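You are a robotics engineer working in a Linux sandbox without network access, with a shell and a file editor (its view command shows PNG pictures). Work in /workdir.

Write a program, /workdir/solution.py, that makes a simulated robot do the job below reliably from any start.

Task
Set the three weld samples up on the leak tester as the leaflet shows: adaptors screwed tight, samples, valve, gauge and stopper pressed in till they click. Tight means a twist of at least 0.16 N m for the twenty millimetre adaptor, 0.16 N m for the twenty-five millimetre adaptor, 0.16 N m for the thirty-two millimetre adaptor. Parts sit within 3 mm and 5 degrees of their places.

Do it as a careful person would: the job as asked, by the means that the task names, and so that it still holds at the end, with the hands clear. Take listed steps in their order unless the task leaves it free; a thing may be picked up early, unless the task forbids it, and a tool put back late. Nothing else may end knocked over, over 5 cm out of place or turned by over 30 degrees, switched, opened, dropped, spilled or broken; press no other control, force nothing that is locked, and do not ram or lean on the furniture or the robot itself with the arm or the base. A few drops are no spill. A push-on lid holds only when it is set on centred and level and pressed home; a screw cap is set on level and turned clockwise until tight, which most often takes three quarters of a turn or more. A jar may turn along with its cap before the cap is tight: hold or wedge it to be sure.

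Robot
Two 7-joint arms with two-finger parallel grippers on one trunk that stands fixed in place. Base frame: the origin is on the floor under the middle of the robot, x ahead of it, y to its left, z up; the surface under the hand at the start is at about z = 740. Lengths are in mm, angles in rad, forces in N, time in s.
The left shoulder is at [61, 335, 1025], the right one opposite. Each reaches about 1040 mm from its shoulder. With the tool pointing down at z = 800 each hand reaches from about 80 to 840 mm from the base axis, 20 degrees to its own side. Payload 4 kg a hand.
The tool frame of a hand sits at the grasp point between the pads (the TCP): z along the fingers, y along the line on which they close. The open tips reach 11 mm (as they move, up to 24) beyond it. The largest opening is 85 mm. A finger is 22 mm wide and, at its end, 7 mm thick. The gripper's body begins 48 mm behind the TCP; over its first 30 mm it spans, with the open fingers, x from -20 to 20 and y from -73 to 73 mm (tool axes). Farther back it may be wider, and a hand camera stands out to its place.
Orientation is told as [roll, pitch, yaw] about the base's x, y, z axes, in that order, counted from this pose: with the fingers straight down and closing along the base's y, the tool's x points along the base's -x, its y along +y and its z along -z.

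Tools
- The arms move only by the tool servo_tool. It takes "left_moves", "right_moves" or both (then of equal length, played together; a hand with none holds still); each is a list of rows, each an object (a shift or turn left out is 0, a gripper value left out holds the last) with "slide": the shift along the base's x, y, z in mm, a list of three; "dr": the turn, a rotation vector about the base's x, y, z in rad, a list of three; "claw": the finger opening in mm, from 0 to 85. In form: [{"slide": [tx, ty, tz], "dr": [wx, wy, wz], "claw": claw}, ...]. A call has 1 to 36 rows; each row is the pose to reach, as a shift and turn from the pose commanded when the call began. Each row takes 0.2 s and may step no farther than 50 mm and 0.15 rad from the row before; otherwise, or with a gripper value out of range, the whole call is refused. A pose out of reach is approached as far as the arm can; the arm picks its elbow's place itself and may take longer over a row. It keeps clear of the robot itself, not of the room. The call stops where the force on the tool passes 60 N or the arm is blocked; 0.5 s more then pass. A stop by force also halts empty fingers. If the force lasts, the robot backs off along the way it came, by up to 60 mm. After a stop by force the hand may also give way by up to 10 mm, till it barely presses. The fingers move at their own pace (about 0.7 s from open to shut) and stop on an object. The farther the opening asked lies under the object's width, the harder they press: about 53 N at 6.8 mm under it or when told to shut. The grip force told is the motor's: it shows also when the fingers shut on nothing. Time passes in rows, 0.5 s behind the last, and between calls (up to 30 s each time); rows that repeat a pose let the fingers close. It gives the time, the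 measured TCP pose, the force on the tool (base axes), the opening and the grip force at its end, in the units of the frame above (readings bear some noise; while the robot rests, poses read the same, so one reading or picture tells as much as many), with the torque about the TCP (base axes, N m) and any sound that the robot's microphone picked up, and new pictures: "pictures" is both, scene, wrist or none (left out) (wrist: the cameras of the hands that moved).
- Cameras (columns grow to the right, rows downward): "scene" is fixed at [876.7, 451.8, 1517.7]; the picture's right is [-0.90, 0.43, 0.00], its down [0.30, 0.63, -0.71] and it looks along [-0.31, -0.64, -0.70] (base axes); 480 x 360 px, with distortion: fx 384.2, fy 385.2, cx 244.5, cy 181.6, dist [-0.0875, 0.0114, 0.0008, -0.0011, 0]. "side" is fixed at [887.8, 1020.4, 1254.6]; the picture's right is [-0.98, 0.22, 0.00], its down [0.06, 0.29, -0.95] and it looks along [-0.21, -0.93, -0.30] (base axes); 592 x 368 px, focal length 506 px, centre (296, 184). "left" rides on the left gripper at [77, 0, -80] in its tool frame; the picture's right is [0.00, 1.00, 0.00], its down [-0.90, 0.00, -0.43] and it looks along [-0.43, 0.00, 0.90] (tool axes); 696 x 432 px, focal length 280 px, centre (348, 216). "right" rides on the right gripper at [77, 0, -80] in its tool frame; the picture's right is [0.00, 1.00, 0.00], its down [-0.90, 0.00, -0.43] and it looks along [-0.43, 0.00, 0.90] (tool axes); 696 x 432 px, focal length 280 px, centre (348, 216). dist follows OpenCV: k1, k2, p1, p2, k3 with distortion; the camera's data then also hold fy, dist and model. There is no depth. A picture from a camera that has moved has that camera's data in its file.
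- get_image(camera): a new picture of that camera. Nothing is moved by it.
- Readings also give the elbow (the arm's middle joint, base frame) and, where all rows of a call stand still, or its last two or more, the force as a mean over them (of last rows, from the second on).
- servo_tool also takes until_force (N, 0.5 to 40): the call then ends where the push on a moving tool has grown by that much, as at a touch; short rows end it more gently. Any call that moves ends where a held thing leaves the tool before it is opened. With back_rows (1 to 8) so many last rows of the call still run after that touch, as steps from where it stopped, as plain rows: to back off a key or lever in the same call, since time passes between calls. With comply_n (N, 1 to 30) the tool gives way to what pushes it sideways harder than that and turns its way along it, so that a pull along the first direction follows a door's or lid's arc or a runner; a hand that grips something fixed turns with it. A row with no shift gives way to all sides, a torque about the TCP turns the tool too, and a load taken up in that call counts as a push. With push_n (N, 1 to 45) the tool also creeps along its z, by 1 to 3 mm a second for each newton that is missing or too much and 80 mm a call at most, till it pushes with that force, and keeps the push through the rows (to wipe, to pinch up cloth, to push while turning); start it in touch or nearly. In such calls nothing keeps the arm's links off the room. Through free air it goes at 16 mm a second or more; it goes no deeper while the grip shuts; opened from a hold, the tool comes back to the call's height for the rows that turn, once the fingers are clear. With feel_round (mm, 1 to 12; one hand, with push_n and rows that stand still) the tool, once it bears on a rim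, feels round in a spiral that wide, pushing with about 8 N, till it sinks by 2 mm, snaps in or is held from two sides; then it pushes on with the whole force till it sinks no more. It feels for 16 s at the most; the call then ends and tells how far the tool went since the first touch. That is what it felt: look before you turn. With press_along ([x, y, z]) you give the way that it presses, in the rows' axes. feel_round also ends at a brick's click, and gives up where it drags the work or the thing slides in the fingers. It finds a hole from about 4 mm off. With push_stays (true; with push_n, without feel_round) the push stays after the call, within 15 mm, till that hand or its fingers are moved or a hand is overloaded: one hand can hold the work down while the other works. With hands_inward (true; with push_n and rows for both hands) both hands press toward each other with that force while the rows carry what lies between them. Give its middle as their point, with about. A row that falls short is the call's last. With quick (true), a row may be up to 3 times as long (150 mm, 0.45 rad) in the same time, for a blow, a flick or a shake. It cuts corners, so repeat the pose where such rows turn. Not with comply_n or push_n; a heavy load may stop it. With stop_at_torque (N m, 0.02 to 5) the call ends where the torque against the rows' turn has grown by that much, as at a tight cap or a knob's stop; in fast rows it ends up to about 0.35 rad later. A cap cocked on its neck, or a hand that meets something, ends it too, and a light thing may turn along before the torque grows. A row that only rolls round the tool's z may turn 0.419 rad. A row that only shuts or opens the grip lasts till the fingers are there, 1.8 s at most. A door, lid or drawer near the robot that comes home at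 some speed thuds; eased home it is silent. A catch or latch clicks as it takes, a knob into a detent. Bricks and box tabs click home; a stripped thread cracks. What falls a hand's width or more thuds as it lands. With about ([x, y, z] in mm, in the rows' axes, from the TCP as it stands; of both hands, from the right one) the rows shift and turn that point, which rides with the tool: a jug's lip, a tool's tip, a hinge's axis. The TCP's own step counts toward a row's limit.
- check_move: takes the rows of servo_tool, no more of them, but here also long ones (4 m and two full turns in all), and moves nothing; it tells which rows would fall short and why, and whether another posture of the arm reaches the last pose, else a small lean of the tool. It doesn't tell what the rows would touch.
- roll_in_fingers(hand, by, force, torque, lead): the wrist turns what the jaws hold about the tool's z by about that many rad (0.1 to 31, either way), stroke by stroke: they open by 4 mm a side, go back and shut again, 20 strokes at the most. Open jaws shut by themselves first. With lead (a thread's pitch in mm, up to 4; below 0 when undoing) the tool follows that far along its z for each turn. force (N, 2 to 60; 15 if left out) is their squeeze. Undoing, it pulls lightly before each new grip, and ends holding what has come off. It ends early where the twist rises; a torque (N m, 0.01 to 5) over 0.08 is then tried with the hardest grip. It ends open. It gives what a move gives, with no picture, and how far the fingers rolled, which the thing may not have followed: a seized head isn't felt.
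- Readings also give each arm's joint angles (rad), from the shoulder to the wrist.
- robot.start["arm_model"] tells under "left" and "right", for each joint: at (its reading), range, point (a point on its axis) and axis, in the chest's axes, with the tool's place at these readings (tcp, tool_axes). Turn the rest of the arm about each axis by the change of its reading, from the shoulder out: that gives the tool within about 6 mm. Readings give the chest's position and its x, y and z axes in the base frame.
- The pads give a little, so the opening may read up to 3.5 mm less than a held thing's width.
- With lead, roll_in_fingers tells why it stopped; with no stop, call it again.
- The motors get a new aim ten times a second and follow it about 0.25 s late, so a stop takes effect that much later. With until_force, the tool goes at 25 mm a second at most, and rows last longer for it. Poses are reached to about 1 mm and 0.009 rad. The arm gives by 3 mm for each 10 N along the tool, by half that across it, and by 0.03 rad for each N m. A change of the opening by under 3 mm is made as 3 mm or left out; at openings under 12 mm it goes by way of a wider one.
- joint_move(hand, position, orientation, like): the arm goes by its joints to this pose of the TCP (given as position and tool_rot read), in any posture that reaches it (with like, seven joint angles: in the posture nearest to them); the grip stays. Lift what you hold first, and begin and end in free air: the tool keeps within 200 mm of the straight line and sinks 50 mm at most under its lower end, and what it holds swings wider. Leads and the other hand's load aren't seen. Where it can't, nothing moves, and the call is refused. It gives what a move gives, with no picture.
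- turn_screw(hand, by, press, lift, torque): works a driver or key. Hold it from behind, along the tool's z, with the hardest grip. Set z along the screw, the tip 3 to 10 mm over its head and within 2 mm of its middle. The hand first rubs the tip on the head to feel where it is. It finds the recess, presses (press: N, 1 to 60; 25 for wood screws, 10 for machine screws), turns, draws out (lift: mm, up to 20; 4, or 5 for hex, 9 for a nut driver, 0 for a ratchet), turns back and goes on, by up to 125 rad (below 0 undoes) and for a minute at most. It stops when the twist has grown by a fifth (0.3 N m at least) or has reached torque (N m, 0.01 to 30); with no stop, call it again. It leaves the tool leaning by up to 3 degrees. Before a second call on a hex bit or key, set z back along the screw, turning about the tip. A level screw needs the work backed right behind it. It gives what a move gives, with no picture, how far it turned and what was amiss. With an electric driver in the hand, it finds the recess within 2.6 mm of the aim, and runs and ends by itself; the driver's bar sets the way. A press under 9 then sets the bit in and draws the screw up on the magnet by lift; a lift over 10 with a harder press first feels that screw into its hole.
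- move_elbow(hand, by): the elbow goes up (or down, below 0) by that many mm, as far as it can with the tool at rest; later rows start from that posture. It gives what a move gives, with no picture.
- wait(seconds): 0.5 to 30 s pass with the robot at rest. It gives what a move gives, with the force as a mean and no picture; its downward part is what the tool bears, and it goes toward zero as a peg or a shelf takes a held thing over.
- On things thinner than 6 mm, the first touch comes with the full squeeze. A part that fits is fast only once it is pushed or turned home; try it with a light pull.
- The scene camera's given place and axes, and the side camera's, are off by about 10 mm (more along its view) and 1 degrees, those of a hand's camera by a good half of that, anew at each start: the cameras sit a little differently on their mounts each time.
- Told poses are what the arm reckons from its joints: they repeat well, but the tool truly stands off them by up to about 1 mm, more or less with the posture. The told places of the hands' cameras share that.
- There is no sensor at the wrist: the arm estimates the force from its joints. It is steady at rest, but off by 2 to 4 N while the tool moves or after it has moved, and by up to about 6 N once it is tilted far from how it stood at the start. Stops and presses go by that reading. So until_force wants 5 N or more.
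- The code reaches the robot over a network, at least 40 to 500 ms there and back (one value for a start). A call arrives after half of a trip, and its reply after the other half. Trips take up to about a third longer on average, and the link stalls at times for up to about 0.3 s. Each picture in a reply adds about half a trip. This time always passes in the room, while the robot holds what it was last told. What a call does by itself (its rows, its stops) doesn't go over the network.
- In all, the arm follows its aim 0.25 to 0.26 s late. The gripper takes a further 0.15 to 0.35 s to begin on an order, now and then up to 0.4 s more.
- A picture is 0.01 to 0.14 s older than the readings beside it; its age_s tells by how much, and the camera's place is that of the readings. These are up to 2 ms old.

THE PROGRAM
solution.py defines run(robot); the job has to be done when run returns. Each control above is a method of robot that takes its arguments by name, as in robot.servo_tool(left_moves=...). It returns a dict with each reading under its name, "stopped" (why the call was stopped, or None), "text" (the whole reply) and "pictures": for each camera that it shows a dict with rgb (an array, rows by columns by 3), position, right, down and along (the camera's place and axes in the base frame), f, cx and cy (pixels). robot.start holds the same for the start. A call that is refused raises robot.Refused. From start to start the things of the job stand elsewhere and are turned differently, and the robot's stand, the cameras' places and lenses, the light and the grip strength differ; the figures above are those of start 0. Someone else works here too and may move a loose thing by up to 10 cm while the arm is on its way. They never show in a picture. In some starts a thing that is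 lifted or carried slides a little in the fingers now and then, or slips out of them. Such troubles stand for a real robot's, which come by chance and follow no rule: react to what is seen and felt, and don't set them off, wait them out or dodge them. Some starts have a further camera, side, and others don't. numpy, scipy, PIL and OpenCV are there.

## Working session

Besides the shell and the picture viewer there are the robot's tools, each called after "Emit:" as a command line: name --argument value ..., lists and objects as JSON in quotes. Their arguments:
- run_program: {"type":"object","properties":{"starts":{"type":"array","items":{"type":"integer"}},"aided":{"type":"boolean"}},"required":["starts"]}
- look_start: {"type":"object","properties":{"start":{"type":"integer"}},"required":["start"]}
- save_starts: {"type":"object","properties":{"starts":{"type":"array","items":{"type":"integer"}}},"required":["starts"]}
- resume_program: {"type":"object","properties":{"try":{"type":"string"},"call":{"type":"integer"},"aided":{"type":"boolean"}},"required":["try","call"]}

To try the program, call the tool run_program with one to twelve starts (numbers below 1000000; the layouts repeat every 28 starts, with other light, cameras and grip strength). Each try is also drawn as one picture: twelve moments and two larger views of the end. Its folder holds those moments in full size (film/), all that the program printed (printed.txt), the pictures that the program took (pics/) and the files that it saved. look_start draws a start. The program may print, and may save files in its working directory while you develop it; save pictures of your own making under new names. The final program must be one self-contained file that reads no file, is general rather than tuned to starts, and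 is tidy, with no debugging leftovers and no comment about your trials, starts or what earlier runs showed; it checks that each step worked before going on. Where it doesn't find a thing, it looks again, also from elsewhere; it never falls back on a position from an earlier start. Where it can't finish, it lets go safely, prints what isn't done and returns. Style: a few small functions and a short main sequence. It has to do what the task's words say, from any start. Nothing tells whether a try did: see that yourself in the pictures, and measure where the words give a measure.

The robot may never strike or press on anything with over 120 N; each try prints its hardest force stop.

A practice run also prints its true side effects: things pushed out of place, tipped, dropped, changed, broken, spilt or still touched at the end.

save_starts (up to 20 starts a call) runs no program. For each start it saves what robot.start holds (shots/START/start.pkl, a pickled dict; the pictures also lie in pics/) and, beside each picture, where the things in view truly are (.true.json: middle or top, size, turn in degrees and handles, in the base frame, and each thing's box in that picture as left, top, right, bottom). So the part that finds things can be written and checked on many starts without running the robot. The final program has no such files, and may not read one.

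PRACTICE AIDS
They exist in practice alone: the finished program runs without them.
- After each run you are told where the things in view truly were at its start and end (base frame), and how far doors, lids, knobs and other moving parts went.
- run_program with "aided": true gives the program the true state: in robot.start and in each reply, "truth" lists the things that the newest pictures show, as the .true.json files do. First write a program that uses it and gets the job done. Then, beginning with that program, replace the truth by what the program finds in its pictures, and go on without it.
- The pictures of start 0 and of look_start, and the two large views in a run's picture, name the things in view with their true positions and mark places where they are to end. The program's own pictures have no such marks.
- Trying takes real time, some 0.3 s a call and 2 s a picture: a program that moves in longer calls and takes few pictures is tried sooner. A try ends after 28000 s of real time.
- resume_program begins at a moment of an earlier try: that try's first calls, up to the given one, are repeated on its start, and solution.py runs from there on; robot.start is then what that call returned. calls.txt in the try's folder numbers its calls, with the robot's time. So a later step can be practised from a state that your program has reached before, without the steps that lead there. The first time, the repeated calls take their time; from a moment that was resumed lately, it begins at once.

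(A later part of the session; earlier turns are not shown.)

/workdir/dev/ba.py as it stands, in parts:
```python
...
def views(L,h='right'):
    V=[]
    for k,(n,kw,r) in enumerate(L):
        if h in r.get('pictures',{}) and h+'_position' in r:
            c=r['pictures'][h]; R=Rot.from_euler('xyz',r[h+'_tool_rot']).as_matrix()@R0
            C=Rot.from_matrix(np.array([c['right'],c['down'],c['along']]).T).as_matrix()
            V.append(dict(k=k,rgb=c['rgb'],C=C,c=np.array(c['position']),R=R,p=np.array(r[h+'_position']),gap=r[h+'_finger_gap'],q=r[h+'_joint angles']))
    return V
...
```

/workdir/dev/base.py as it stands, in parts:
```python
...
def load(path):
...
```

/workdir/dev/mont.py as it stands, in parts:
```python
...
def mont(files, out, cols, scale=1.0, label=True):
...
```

View /workdir/dev/m.png

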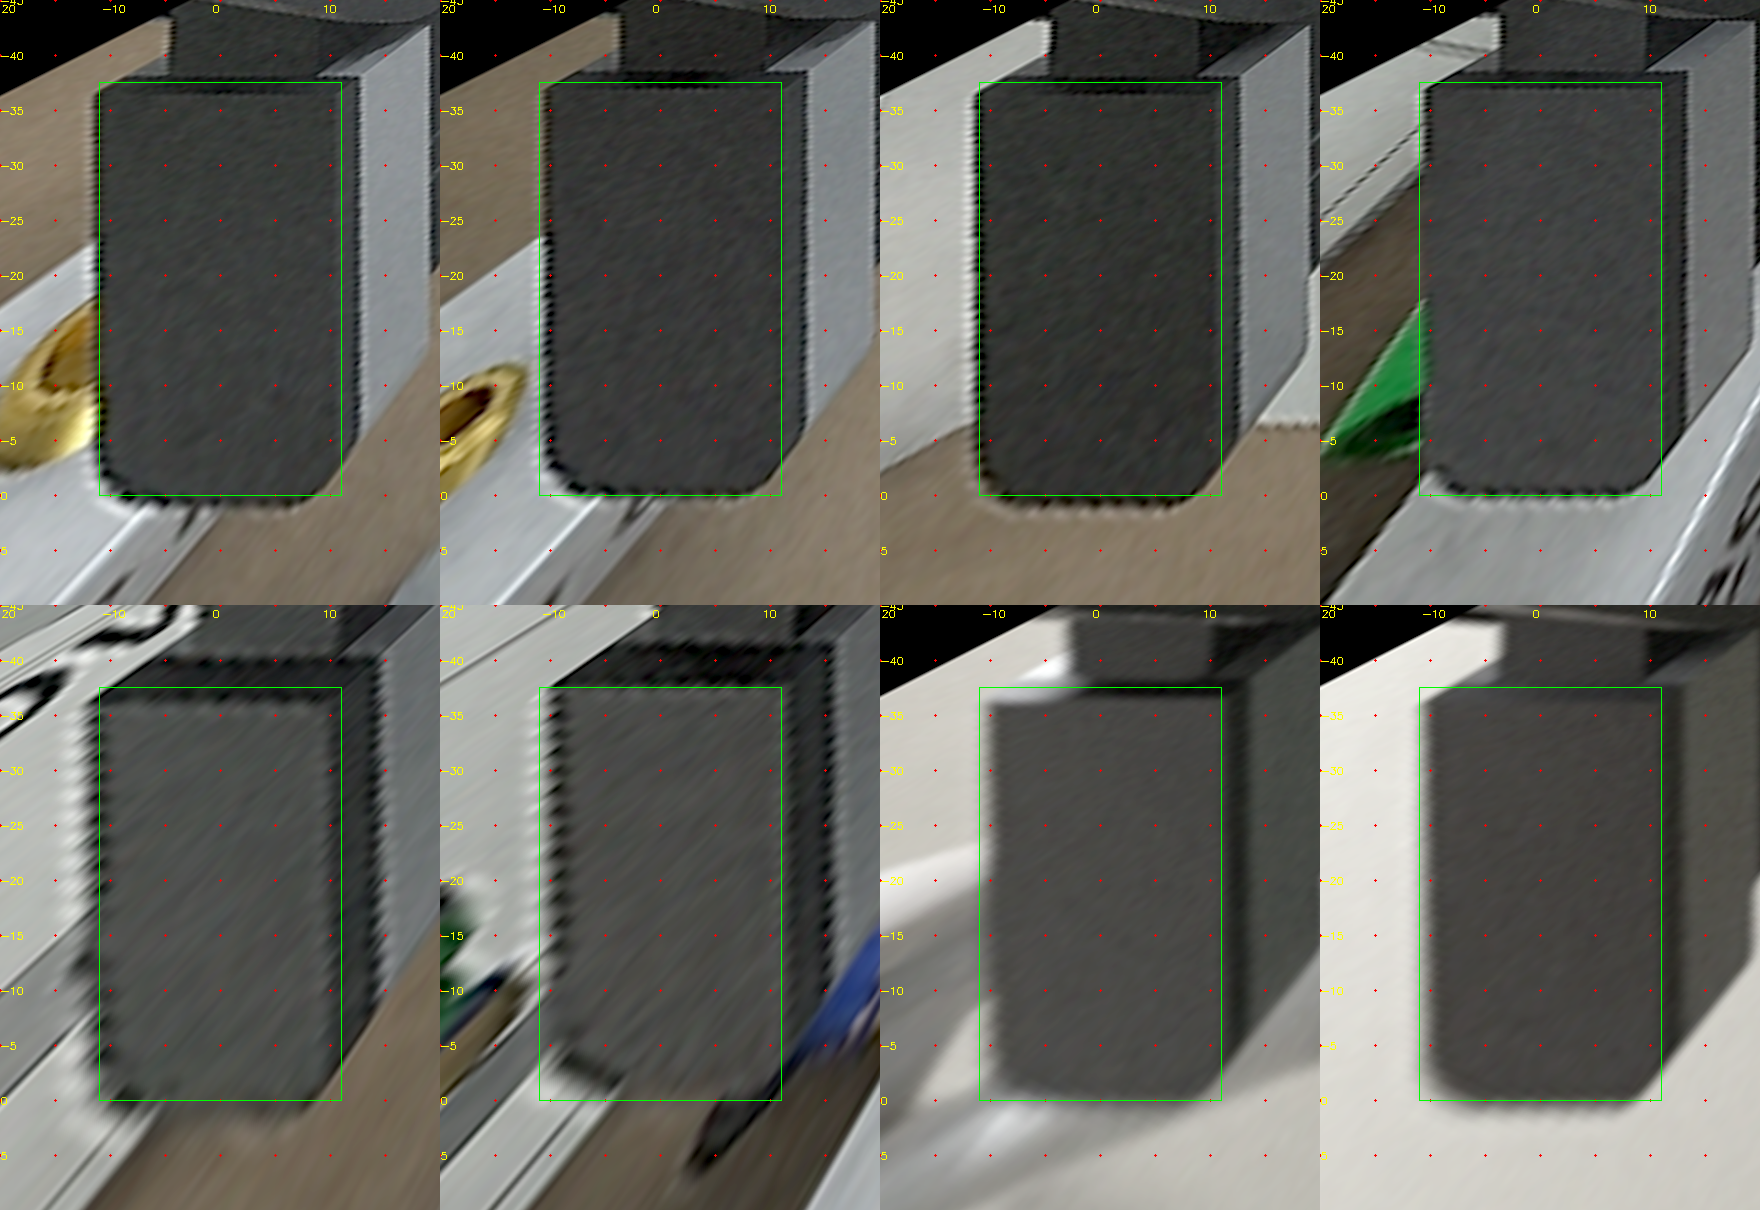

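```bash
cd /workdir; ls; ls dev runs; cat dev/base.py; cat dev/ba.py
```

```text
dev
pics
runs
shots
solution.py
start0
dev:
ba.py
base.py
bench0.pkl
m.png
m2.png
mont.py
t1.py
t2.py
t3.py
t4.py
t5.py

runs:
003_start2
004_start6
005_start6
006_start6
007_start6
008_start6
009_start0
import numpy as np, cv2, pickle
from scipy.spatial.transform import Rotation as Rot
R0=np.diag([-1.,1,-1])
def unit(v): v=np.asarray(v,float); return v/np.linalg.norm(v)
class B:
    def __init__(s,robot): s.r=robot; s.last=robot.start; s.n=0
    def pose(s,h):
        return np.array(s.last[h+'_position']), Rot.from_euler('xyz',s.last[h+'_tool_rot']).as_matrix()@R0
    def go(s,h,p,R=None,claw=None,step=45,**kw):
        p0,Ra=s.pose(h)
        if R is None: R=Ra
        d=np.asarray(p,float)-p0; w=Rot.from_matrix(R@Ra.T).as_rotvec()
        n=int(max(1,np.ceil(np.linalg.norm(d)/step),np.ceil(np.linalg.norm(w)/0.14)))
        rows=[dict(slide=(d*k/n).tolist(),dr=(w*k/n).tolist()) for k in range(1,n+1)]
        if claw is not None:
            for r in rows: r['claw']=claw
        s.last=s.r.servo_tool(**{h+'_moves':rows},**kw)
        if s.last['stopped']: print('STOP',s.last['stopped'])
        return s.last
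    def cam_at(s,h,eye,target,down):
        a=unit(np.array(target,float)-eye); d=np.array(down,float); d=unit(d-a*(d@a)); r=np.cross(d,a)
        C=np.array([[0,1,0],[-0.9024,0,-0.4309],[-0.4309,0,0.9024]]).T
        R=np.array([r,d,a]).T@C.T
        R=Rot.from_matrix(R).as_matrix()
        return np.array(eye)-R@[77,0,-80],R
class Log:
    """dev proxy: records every call"""
    def __init__(s,robot):
        s._r=robot; s.start=robot.start; s.Refused=robot.Refused; s._f=open('log.pkl','wb'); s._n=0
        s._put('start',{},robot.start)
    def _put(s,name,kw,r):
        r=dict(r)
        if 'pictures' in r:
            r['pictures']={k:{**{a:b for a,b in c.items() if a!='rgb'},'png':cv2.imencode('.png',np.asarray(c['rgb'])[...,::-1])[1]} for k,c in r['pictures'].items()}
        pickle.dump((name,kw,r),s._f); s._f.flush()
    def __getattr__(s,name):
        f=getattr(s._r,name)
        def call(**kw):
            r=f(**kw); s._put(name,kw,r); return r
        return call
SHORT={'twenty millimetre adaptor':'a20','twenty-five millimetre adaptor':'a25','thirty-two millimetre adaptor':'a32','twenty millimetre weld sample':'s20','twenty-five millimetre weld sample':'s25','thirty-two millimetre weld sample':'s32','bleed valve':'val','pressure gauge':'gau','blanking stopper':'sto','leaflet':'leaf'}
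def truth(r): return {SHORT[t['name']]:t for t in r.get('truth',[])}
def toolR(yaw,pitch=0,roll=0): return Rot.from_euler('xyz',[roll,pitch,yaw]).as_matrix()@R0
def load(path):
    out=[]
    with open(path,'rb') as f:
        while True:
            try: e=pickle.load(f)
            except EOFError: break
            for c in e[2].get('pictures',{}).values(): c['rgb']=cv2.imdecode(c.pop('png'),1)[...,::-1].copy()
            out.append(e)
    return out
def show(tag,r,h='right'):
    std=('t','stopped','text','truth','pictures','chest position','chest axes')
    ex={k:v for k,v in r.items() if k not in std and not k.startswith('left_') and not k.startswith('right_') and 'allow' not in k and not k.startswith('stopped in')}
    print(tag,'t',r['t'],r[h+'_position'],r[h+'_tool_rot'],'F',r[h+'_force'],'T',r[h+'_torque'],'gap',r[h+'_finger_gap'],r[h+'_grip_force'],(r['stopped'] or '')[:150],ex or '')
import sys; sys.path.insert(0,'dev')
from base import *
from scipy.optimize import least_squares
np.set_printoptions(precision=3,suppress=True,linewidth=150)
CN=Rot.from_matrix(np.array([[0,1,0],[-0.9024,0,-0.4309],[-0.4309,0,0.9024]]).T).as_matrix()
def views(L,h='right'):
    V=[]
    for k,(n,kw,r) in enumerate(L):
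        if h in r.get('pictures',{}) and h+'_position' in r:
            c=r['pictures'][h]; R=Rot.from_euler('xyz',r[h+'_tool_rot']).as_matrix()@R0
            C=Rot.from_matrix(np.array([c['right'],c['down'],c['along']]).T).as_matrix()
            V.append(dict(k=k,rgb=c['rgb'],C=C,c=np.array(c['position']),R=R,p=np.array(r[h+'_position']),gap=r[h+'_finger_gap'],q=r[h+'_joint angles']))
    return V
def cam(v,x,src):
    C,c=(v['C'],v['c']) if src=='cam' else (v['R']@CN,v['p']+v['R']@[77,0,-79.3])
    return C@Rot.from_rotvec(x[3:6]).as_matrix(),c+C@x[:3]
if __name__=='__main__':
    L=load('runs/004_start6/log.pkl'); V=views(L)[1:-5]
    sift=cv2.SIFT_create(contrastThreshold=0.02)
    mask=np.full((432,696),255,np.uint8)
    cv2.fillPoly(mask,[np.array([[0,380],[110,360],[190,265],[250,265],[250,340],[200,432],[0,432]]),np.array([[696,380],[586,360],[506,265],[446,265],[446,340],[496,432],[696,432]])],0)
    for v in V:
        kp,v['d']=sift.detectAndCompute(cv2.cvtColor(v['rgb'],cv2.COLOR_RGB2GRAY),mask); v['uv']=np.array([k.pt for k in kp])-0.25
    def rays(v,uv,x,src):
        C,c=cam(v,x,src); d=np.c_[(uv+0.5*OFF-[348,216])/(280.2*(1+x[6])),np.ones(len(uv))]; d/=np.linalg.norm(d,axis=1)[:,None]; return c,d@C.T
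    def epi(a,b,ua,ub,x,src):
        ca,da=rays(a,ua,x,src); cb,db=rays(b,ub,x,src); t=unit(cb-ca)
        na=np.cross(t,da); nb=np.cross(t,db)
        return 280*(na*db).sum(1)/np.sqrt((na**2).sum(1)+(nb**2).sum(1))
    OFF=1
    P=[]
    bf=cv2.BFMatcher()
    for i,a in enumerate(V):
        for b in V[i+1:]:
            if np.linalg.norm(a['c']-b['c'])<25: continue
            m=[p[0] for p in bf.knnMatch(a['d'],b['d'],k=2) if p[0].distance<0.65*p[1].distance]
            if len(m)<8: continue
            ua=a['uv'][[k.queryIdx for k in m]]; ub=b['uv'][[k.trainIdx for k in m]]
            ok=abs(epi(a,b,ua,ub,np.zeros(7),'cam'))<12
            if ok.sum()>=8: P.append((a,b,ua[ok],ub[ok]))
    print(len(P),sum(len(p[2]) for p in P))
    for OFF in (0,1):
      for src in ('cam','tool'):
       for ff in (0,1):
        f=lambda x:np.concatenate([epi(*p,x*[1,1,1,1,1,1,ff],src) for p in P])
        s=least_squares(f,np.zeros(7),loss='cauchy',f_scale=0.5,x_scale=[1,1,1,.003,.003,.003,.003])
        print(OFF,src,s.x[:3],np.degrees(s.x[3:6]),s.x[6].round(4),s.cost.round(1),np.median(abs(s.fun)).round(3))
def sift_cal(V):
    sift=cv2.SIFT_create(contrastThreshold=0.02); bf=cv2.BFMatcher()
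    mask=np.full((432,696),255,np.uint8); cv2.fillPoly(mask,[np.array([[0,380],[110,360],[190,255],[506,255],[586,360],[696,380],[696,432],[0,432]])],0)
    for v in V:
        kp,v['d']=sift.detectAndCompute(cv2.cvtColor(v['rgb'],cv2.COLOR_RGB2GRAY),mask); v['uv']=np.array([k.pt for k in kp])-0.25
    def rays(v,uv,x):
        C,c=cam(v,x,'cam'); d=np.c_[(uv+0.5-[348,216])/280.2,np.ones(len(uv))]; d/=np.linalg.norm(d,axis=1)[:,None]; return c,d@C.T
    def epi(a,b,ua,ub,x):
        ca,da=rays(a,ua,x); cb,db=rays(b,ub,x); t=unit(cb-ca); na=np.cross(t,da); nb=np.cross(t,db)
        return 280*(na*db).sum(1)/np.sqrt((na**2).sum(1)+(nb**2).sum(1))
    P=[]
    for i,a in enumerate(V):
        for b in V[i+1:]:
            if np.linalg.norm(a['c']-b['c'])<25 or a['d'] is None or b['d'] is None or len(b['d'])<3: continue
            m=[p[0] for p in bf.knnMatch(a['d'],b['d'],k=2) if p[0].distance<0.7*p[1].distance]
            if len(m)<8: continue
            ua=a['uv'][[k.queryIdx for k in m]]; ub=b['uv'][[k.trainIdx for k in m]]
            ok=abs(epi(a,b,ua,ub,np.zeros(6)))<15
            if ok.sum()>=8: P.append((a,b,ua[ok],ub[ok]))
    x=np.zeros(6)
    for fs in (3,0.5):
        s=least_squares(lambda x:np.concatenate([epi(*p,x) for p in P]+[x/[20,20,20,.05,.05,.05]]),x,loss='cauchy',f_scale=fs,x_scale=[1,1,1,.003,.003,.003]); x=s.x
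    return x,len(s.fun),np.median(abs(s.fun))
```

```bash
cd /workdir; cat dev/t4.py; cat dev/t5.py; cat dev/t2.py; cat solution.py
```

```text
import sys; sys.path.insert(0,'dev')
from base import *
np.set_printoptions(precision=2,suppress=True,linewidth=170)
S=pickle.load(open('shots/6/start.pkl','rb'))
def fk(m,q):
    R=np.eye(3); t=np.array([0,0,1024.8]); P=[];A=[]
    for i in range(7):
        p=np.array(m['point'][i]); a=unit(m['axis'][i])
        P.append(R@p+t); A.append(R@a)
        Ri=Rot.from_rotvec(a*(q[i]-m['at'][i])).as_matrix()
        t=R@(p-Ri@p)+t; R=R@Ri
    return R@m['tcp']+t,R@np.array(m['tool_axes']).T,np.array(P),np.array(A)
def follow(m,q,p1,R1,n=40):
    q=np.array(q); p0,Ra,_,_=fk(m,q); w=Rot.from_matrix(R1@Ra.T).as_rotvec()
    for k in list(range(1,n+1))+[n]*2:
        p,R,P,A=fk(m,q); pt=p0+(p1-p0)*k/n; Rt=Rot.from_rotvec(w*k/n).as_matrix()@Ra
        J=np.vstack([np.cross(A,p-P).T/1000,A.T]); e=np.r_[(pt-p)/1000,Rot.from_matrix(Rt@R.T).as_rotvec()]
        q=q+J.T@np.linalg.solve(J@J.T+1e-5*np.eye(6),e)
    return q
def swivel(m,q):
    _,_,P,_=fk(m,q); s,e,w=P[1],P[3],P[5]; d=unit(w-s); up=unit(np.array([0,0,1])-d*d[2]); v=e-s
    return np.arctan2(v@np.cross(d,up),v@up)
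for run,h,N in (('004_start6','right',34),('008_start6','left',40)):
    L=[e for e in load(f'runs/{run}/log.pkl') if 't' in e[2]]; m=S['arm_model'][h]
    for a,b in list(zip(L,L[1:]))[:N]:
        qa,qb=np.array(a[2][h+'_joint angles']),np.array(b[2][h+'_joint angles'])
        if abs(qa-qb).max()<0.1: continue
        p1,R1,_,_=fk(m,qb); q=follow(m,qa,p1,R1)
        print(qb,q-qb,'sw %.2f pred %.2f'%(swivel(m,qb),swivel(m,q)),'err',np.linalg.norm(p1-b[2][h+'_position']).round(1),'rows',len(b[1].get(h+'_moves',[])),'dt %.1f'%(b[2]['t']-a[2]['t']))
import sys,time,json,glob; sys.path.insert(0,'dev')
from base import *; from mont import mont
def proj(c,P):
    q=(P-np.array(c['position']))@np.array([c['right'],c['down'],c['along']]).T
    n=q[...,:2]/np.maximum(q[...,2:],1)
    if 'dist' in c:
        r2=np.minimum((n**2).sum(-1,keepdims=True),2); n=n*(1+c['dist'][0]*r2+c['dist'][1]*r2*r2)
    return (n*c['f']+[c['cx']-.5,c['cy']-.5]).astype(np.float32)
def find(cams):
    s=3; X,Y=np.meshgrid(np.arange(100,1100,s),np.arange(-800,1000,s),indexing='ij'); P=np.dstack([X,Y,X*0+772])
    u,v=np.meshgrid(np.arange(-48,49,s),np.arange(-144,145,s),indexing='ij')
    k=((abs(u)<28)&(abs(v)<125)&(np.hypot(u,abs(abs(v)-45)-45)>9)).astype(np.float32)
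    k=cv2.GaussianBlur(k,(0,0),0.7)
    flats=[]
    for c in cams:
        uv=proj(c,P); flats.append(cv2.remap(np.log(c['rgb'][...,2].astype(np.float32)+40),uv[...,0],uv[...,1],cv2.INTER_LINEAR,borderMode=cv2.BORDER_REPLICATE))
    best=[]
    for yaw in np.arange(-90,90,3):
        K=np.zeros((105,105),np.float32); M=K.copy(); K[36:69,4:101]=k-k.mean(); M[36:69,4:101]=1/k.size
        A=cv2.getRotationMatrix2D((52,52),yaw,1); K=cv2.warpAffine(K,A,(105,105)); M=cv2.warpAffine(M,A,(105,105)); K-=M*K.sum()/M.sum()
        sc=[]
        for f in flats:
            var=cv2.filter2D(f*f,-1,M)-cv2.filter2D(f,-1,M)**2
            sc.append(cv2.filter2D(f,-1,K)/np.sqrt((np.maximum(var,0)+0.01)*(K*K).sum()*k.size))
        tot=sum(np.maximum(cv2.dilate(a,np.ones((7,7))),0)**3+0.2*np.maximum(a,0)**3 for a in sc)
        i=np.unravel_index(tot.argmax(),tot.shape); best.append((tot[i],X[i],Y[i],yaw,[round(float(cv2.dilate(a,np.ones((7,7)))[i]),2) for a in sc]))
    b=max(best); sec=max(x for x in best if np.hypot(x[1]-b[1],x[2]-b[2])>100)
    return b,sec
if __name__=='__main__':
    ims=[]; out={}
    for i in range(28):
        S=pickle.load(open(f'shots/{i}/start.pkl','rb')); t=time.time()
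        cams=[S['pictures'][k] for k in ('left','right','scene')]
        b,sec=find(cams); print(i,'%.2f'%b[0],int(b[1]),int(b[2]),int(b[3]),b[4],'second %.2f'%sec[0],'%.1fs'%(time.time()-t)); out[i]=b[1:4]
        a=np.radians(b[3]); eu=np.array([np.cos(a),np.sin(a),0]); ev=np.array([-np.sin(a),np.cos(a),0])
        u,v=np.meshgrid(np.arange(450,-400,-3.),np.arange(560,-560,-3.),indexing='ij'); P=np.array([b[1],b[2],740])+u[...,None]*eu+v[...,None]*ev
        uv=proj(cams[2],P); im=cv2.remap(cams[2]['rgb'][...,::-1].copy(),uv[...,0],uv[...,1],cv2.INTER_LINEAR)
        im[::33,::3]=255; im[::3,20::33]=255; cv2.putText(im,str(i),(3,20),0,0.7,(0,255,255),2); ims.append(im)
    mont(ims,'dev/m.png',5); pickle.dump(out,open('dev/bench0.pkl','wb'))
import sys; sys.path.insert(0,'dev')
from ba import *; from mont import mont
L=load('runs/004_start6/log.pkl'); V={v['k']:v for v in views(L)}
X=np.r_[-0.112,0.386,7.513,np.radians([-0.103,-0.087,0.126])]
def proj(v,P):
    C,c=cam(v,X,'cam'); q=(P-c)@C; return q[...,:2]/np.maximum(q[...,2:],1e-3)*280.2+[347.5,215.5]
def ortho(v,o,eu,ev,ur,vr,s,grid=10):
    u,w=np.meshgrid(np.arange(ur[0],ur[1],1/s),np.arange(vr[0],vr[1],1/s))
    uv=proj(v,np.array(o)+u[...,None]*np.array(eu)+w[...,None]*np.array(ev)).astype(np.float32)
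    im=cv2.remap(v['rgb'][...,::-1].copy(),uv[...,0],uv[...,1],cv2.INTER_CUBIC)
    im=(255*(im/255)**0.7).astype(np.uint8)
    for a in range(int(np.ceil(ur[0]/grid))*grid,int(ur[1]),grid):
        for b in range(int(np.ceil(vr[0]/grid))*grid,int(vr[1]),grid):
            cv2.circle(im,(int(round((a-ur[0])*s)),int(round((b-vr[0])*s))),1,(0,0,255),-1)
        if a%(2*grid)==0: cv2.putText(im,str(a),(int((a-ur[0])*s)-8,12),0,0.35,(0,255,255),1)
    for b in range(int(np.ceil(vr[0]/grid))*grid,int(vr[1]),grid): cv2.putText(im,str(b),(0,int((b-vr[0])*s)+4),0,0.35,(0,255,255),1)
    return im
def tri(obs):
    A=np.zeros((3,3));b=np.zeros(3)
    for k,u,w in obs:
        C,c=cam(V[k],X,'cam'); d=unit(C@[(u-347.5)/280.2,(w-215.5)/280.2,1]); M=np.eye(3)-np.outer(d,d); A+=M;b+=M@c
    return np.linalg.solve(A,b)
if __name__=='__main__':
    s=1/0.9
    print(tri([(17,(762-626)*s,246*s),(19,(1418-1252)*s,204*s),(29,(872-626)*s,(1083-778)*s)]))
    print(tri([(17,(1113-626)*s,180*s),(19,(1733-1252)*s,166*s),(29,(1174-626)*s,(1038-778)*s)]))
    print(tri([(17,(752-626)*s,180*s),(19,(1383-1252)*s,166*s),(29,(873-626)*s,(1038-778)*s)]))
    ims=[v['rgb'][...,::-1] for v in list(V.values())[-5:]]+[v['rgb'][...,::-1] for v in views(L,'left')[-1:]]
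    mont(ims,'dev/m.png',3,0.9)
import numpy as np, cv2, pickle
from scipy.spatial.transform import Rotation as Rot
R0=np.diag([-1.,1,-1])
def unit(v): v=np.asarray(v,float); return v/np.linalg.norm(v)
class B:
    def __init__(s,robot): s.r=robot; s.last=robot.start; s.n=0
    def pose(s,h):
        return np.array(s.last[h+'_position']), Rot.from_euler('xyz',s.last[h+'_tool_rot']).as_matrix()@R0
    def go(s,h,p,R=None,claw=None,step=45,**kw):
        p0,Ra=s.pose(h)
        if R is None: R=Ra
        d=np.asarray(p,float)-p0; w=Rot.from_matrix(R@Ra.T).as_rotvec()
        n=int(max(1,np.ceil(np.linalg.norm(d)/step),np.ceil(np.linalg.norm(w)/0.14)))
        rows=[dict(slide=(d*k/n).tolist(),dr=(w*k/n).tolist()) for k in range(1,n+1)]
        if claw is not None:
            for r in rows: r['claw']=claw
        s.last=s.r.servo_tool(**{h+'_moves':rows},**kw)
        if s.last['stopped']: print('STOP',s.last['stopped'])
        return s.last
    def cam_at(s,h,eye,target,down):
        a=unit(np.array(target,float)-eye); d=np.array(down,float); d=unit(d-a*(d@a)); r=np.cross(d,a)
        C=np.array([[0,1,0],[-0.9024,0,-0.4309],[-0.4309,0,0.9024]]).T
        R=np.array([r,d,a]).T@C.T
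        R=Rot.from_matrix(R).as_matrix()
        return np.array(eye)-R@[77,0,-80],R
class Log:
    """dev proxy: records every call"""
    def __init__(s,robot):
        s._r=robot; s.start=robot.start; s.Refused=robot.Refused; s._f=open('log.pkl','wb'); s._n=0
        s._put('start',{},robot.start)
    def _put(s,name,kw,r):
        r=dict(r)
        if 'pictures' in r:
            r['pictures']={k:{**{a:b for a,b in c.items() if a!='rgb'},'png':cv2.imencode('.png',np.asarray(c['rgb'])[...,::-1])[1]} for k,c in r['pictures'].items()}
        pickle.dump((name,kw,r),s._f); s._f.flush()
    def __getattr__(s,name):
        f=getattr(s._r,name)
        def call(**kw):
            r=f(**kw); s._put(name,kw,r); return r
        return call
SHORT={'twenty millimetre adaptor':'a20','twenty-five millimetre adaptor':'a25','thirty-two millimetre adaptor':'a32','twenty millimetre weld sample':'s20','twenty-five millimetre weld sample':'s25','thirty-two millimetre weld sample':'s32','bleed valve':'val','pressure gauge':'gau','blanking stopper':'sto','leaflet':'leaf'}
def truth(r): return {SHORT[t['name']]:t for t in r.get('truth',[])}
def toolR(yaw,pitch=0,roll=0): return Rot.from_euler('xyz',[roll,pitch,yaw]).as_matrix()@R0
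def load(path):
    out=[]
    with open(path,'rb') as f:
        while True:
            try: e=pickle.load(f)
            except EOFError: break
            for c in e[2].get('pictures',{}).values(): c['rgb']=cv2.imdecode(c.pop('png'),1)[...,::-1].copy()
            out.append(e)
    return out
def show(tag,r,h='right'):
    std=('t','stopped','text','truth','pictures','chest position','chest axes')
    ex={k:v for k,v in r.items() if k not in std and not k.startswith('left_') and not k.startswith('right_') and 'allow' not in k and not k.startswith('stopped in')}
    print(tag,'t',r['t'],r[h+'_position'],r[h+'_tool_rot'],'F',r[h+'_force'],'T',r[h+'_torque'],'gap',r[h+'_finger_gap'],r[h+'_grip_force'],(r['stopped'] or '')[:150],ex or '')
def run(robot):
    robot=Log(robot); b=B(robot)
    def shot(h,p,R):
        b.go(h,p,R,pictures='wrist'); print(h,np.round(p),b.last[h+'_position'],b.last[h+'_joint angles'])
    b.go('right',[400,-330,1100],toolR(0))
    for p,R in [([450,100,1150],toolR(0)),([450,100,1150],toolR(1.5)),([450,100,1150],toolR(0.6,-0.5)),([500,100,1150],toolR(0,0,-0.5)),([560,150,1100],toolR(-0.5,-0.6))]:
        shot('left',p,R)
    b.go('left',[430,250,1100],toolR(0))
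    b.go('right',[400,-200,1030],toolR(0))
    p,R=b.cam_at('left',np.array([400,150,1110.]),[400,-200,1110],[0,0,1])
    b.go('left',p+[0,100,0],toolR(-1.57))
    shot('left',p,R)
    b.go('right',[400,-200,1030],toolR(-1.5708))
    for g in (85,50,25,0):
        b.last=robot.servo_tool(right_moves=[{'claw':g}]*2); b.last=robot.servo_tool(left_moves=[{}],pictures='wrist')
    t=b.last['t']; b.last=robot.servo_tool(right_moves=[{'dr':[0,0,-0.41*k]} for k in range(1,9)]); print('roll 8 rows',b.last['t']-t,b.last['right_joint angles'])
    t=b.last['t']; b.last=robot.servo_tool(right_moves=[{'dr':[0,0,0.41*k],'claw':40} for k in range(1,9)]); print('roll 8 rows',b.last['t']-t,b.last['right_joint angles'])
    b.go('left',[430,300,1100],toolR(-1.57)); b.go('left',[430,300,1100],toolR(0))
    q=np.array(b.last['right_joint angles']); print(q)
    t=b.last['t']; b.last=robot.joint_move(hand='right',position=[400,-200,1100],orientation=[0,0,0],like=[0.4,0.3,0,1.5,0,1.3,2.7]); print('jm',b.last['t']-t,b.last['right_joint angles'],b.last['right_position'])
    t=b.last['t']; b.last=robot.move_elbow(hand='right',by=-30); print('elbow',b.last['t']-t,b.last['right_joint angles'],b.last['right_elbow'])
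    t=b.last['t']; b.last=robot.move_elbow(hand='right',by=100); print('elbow',b.last['t']-t,b.last['right_joint angles'],b.last['right_elbow'])
    for p,R in [([400,-200,1150],toolR(0)),([400,-200,1150],toolR(-1.2,-0.5)),([400,-200,1150],toolR(-1.5,0,0.3))]:
        shot('right',p,R)
    t=b.last['t']; b.last=robot.joint_move(hand='right',position=[400,-200,1100],orientation=[0,0,1.5],like=[0.4,0.3,0,1.5,0,1.3,-2.0]); print('jm',b.last['t']-t,b.last['right_joint angles'],b.last['right_position'])
    shot('right',[400,-200,1150],toolR(2.5))
```

```bash
cd /workdir; cat dev/mont.py; python3 - <<'E'
import sys; sys.path.insert(0,'dev')
from ba import *; from mont import mont
L=load('runs/009_start0/log.pkl'); V=views(L,'left')
print([(v['k'],v['p'].round()) for v in V])
L2=load('runs/004_start6/log.pkl'); V2=views(L2,'right')
print([(v['k'],v['p'].round()) for v in V2])
mont([V[1]['rgb'][...,::-1],V[2]['rgb'][...,::-1],V2[3]['rgb'][...,::-1],V2[17]['rgb'][...,::-1]],'dev/m.png',2)
E
cat shots/0/pics/*scene*.true.json | head -60; ls shots/0 shots/0/pics
```

```text
import cv2, numpy as np, sys
def mont(files, out, cols, scale=1.0, label=True):
    ims=[]
    for f in files:
        im=cv2.imread(f) if isinstance(f,str) else f.copy()
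        if im is None: continue
        if scale!=1: im=cv2.resize(im,None,fx=scale,fy=scale,interpolation=cv2.INTER_CUBIC if scale>1 else cv2.INTER_AREA)
        if label and isinstance(f,str): cv2.putText(im,f[-32:],(3,14),0,0.45,(0,255,255),1)
        ims.append(im)
    h=max(i.shape[0] for i in ims); w=max(i.shape[1] for i in ims)
    rows=(len(ims)+cols-1)//cols
    M=np.zeros((rows*h,cols*w,3),np.uint8)
    for k,i in enumerate(ims):
        M[k//cols*h:k//cols*h+i.shape[0],k%cols*w:k%cols*w+i.shape[1]]=i
    cv2.imwrite(out,M)
if __name__=='__main__':
    mont(sys.argv[4:],sys.argv[1],int(sys.argv[2]),float(sys.argv[3]))
[(0, array([ 534.,  101., 1004.])), (2, array([ 450.,  100., 1149.])), (3, array([ 450.,  100., 1150.])), (4, array([ 450.,  100., 1151.])), (5, array([ 500.,  100., 1150.])), (6, array([ 560.,  150., 1100.])), (10, array([ 400.,   45., 1146.])), (13, array([ 400.,   45., 1145.])), (15, array([ 400.,   45., 1145.])), (17, array([ 400.,   45., 1145.])), (19, array([ 400.,   45., 1145.]))]
[(0, array([ 416., -196., 1097.])), (3, array([470., -20., 960.])), (5, array([470., -20., 960.])), (7, array([469., -20., 959.])), (9, array([469., -20., 960.])), (11, array([467., -20., 960.])), (13, array([466., -21., 958.])), (15, array([468., -20., 947.])), (17, array([500., -20., 860.])), (19, array([451., -20., 860.])), (21, array([450., -20., 830.])), (23, array([450., -20., 900.])), (25, array([450., -20., 900.])), (27, array([450., -19., 900.])), (29, array([429., -94., 866.])), (31, array([429., -94., 820.])), (33, array([404., -94., 815.])), (36, array([342., -46., 865.])), (38, array([344., -45., 820.])), (40, array([318., -44., 815.])), (43, array([ 368., -181.,  866.])), (45, array([ 368., -181.,  822.])), (47, array([ 351., -181.,  818.])), (50, array([471.,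  26., 866.])), (52, array([471.,  26., 821.])), (54, array([446.,  26., 816.])), (57, array([386.,  94., 866.])), (59, array([386.,  94., 821.])), (61, array([361.,  93., 816.])), (64, array([597., -64., 870.])), (66, array([597., -65., 825.])), (69, array([585.,  43., 864.])), (71, array([586.,  43., 819.])), (75, array([ 450., -100., 1000.])), (76, array([ 450., -100., 1000.])), (77, array([ 450., -100., 1000.])), (78, array([ 450., -100., 1000.])), (79, array([ 450., -100., 1000.]))]
{"time_s": 0.0, "things": [{"name": "twenty millimetre adaptor", "centre": [499.0, -189.0, 756.0], "size": [34.0, 34.0, 32.0], "yaw": 4.0, "tilt": 0, "foot_top_z": [740.0, 772.0], "box": [267, 172, 279, 189]}, {"name": "twenty millimetre weld sample", "centre": [825.0, -77.0, 753.0], "size": [29.0, 29.0, 84.0], "yaw": 29.0, "tilt": 85, "foot_top_z": [733.0, 774.0], "box": [155, 250, 192, 264]}, {"name": "bleed valve", "centre": [578.0, -139.0, 755.0], "size": [30.0, 30.0, 58.0], "yaw": 14.0, "tilt": 89, "foot_top_z": [739.0, 770.0], "box": [245, 192, 267, 211]}, {"name": "twenty-five millimetre adaptor", "centre": [419.0, -172.0, 756.0], "size": [39.0, 39.0, 32.0], "yaw": -26.0, "tilt": 0, "foot_top_z": [740.0, 772.0], "box": [294, 166, 309, 183]}, {"name": "twenty-five millimetre weld sample", "centre": [644.0, 93.0, 756.0], "size": [34.0, 34.0, 96.0], "yaw": 147.0, "tilt": 86, "foot_top_z": [732.0, 779.0], "box": [260, 264, 289, 306]}, {"name": "pressure gauge", "centre": [632.0, -293.0, 755.0], "size": [50.0, 34.0, 81.0], "yaw": -4.0, "tilt": 96, "foot_top_z": [733.0, 777.0], "box": [203, 161, 223, 183]}, {"name": "thirty-two millimetre adaptor", "centre": [958.0, -117.0, 756.0], "size": [46.0, 46.0, 32.0], "yaw": 11.0, "tilt": 0, "foot_top_z": [740.0, 772.0], "box": [102, 251, 124, 275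]}, {"name": "thirty-two millimetre weld sample", "centre": [582.0, -9.0, 760.0], "size": [41.0, 41.0, 90.0], "yaw": 63.0, "tilt": 85, "foot_top_z": [731.0, 788.0], "box": [258, 224, 299, 250]}, {"name": "blanking stopper", "centre": [359.0, -357.0, 760.0], "size": [41.0, 41.0, 40.0], "yaw": -55.0, "tilt": 0, "foot_top_z": [740.0, 780.0], "box": [280, 123, 293, 139]}, {"name": "leaflet", "centre": [784.0, -343.0, 873.0], "size": [420.0, 193.0, 265.0], "yaw": -135.0, "tilt": 0, "foot_top_z": [740.0, 1005.0], "box": [63, 58, 218, 249]}]}shots/0:
pics
start.pkl

shots/0/pics:
000_left.json
000_left.png
000_left.true.json
000_right.json
000_right.png
000_right.true.json
000_scene.json
000_scene.png
000_scene.true.json
000_side.json
000_side.png
000_side.true.json
```

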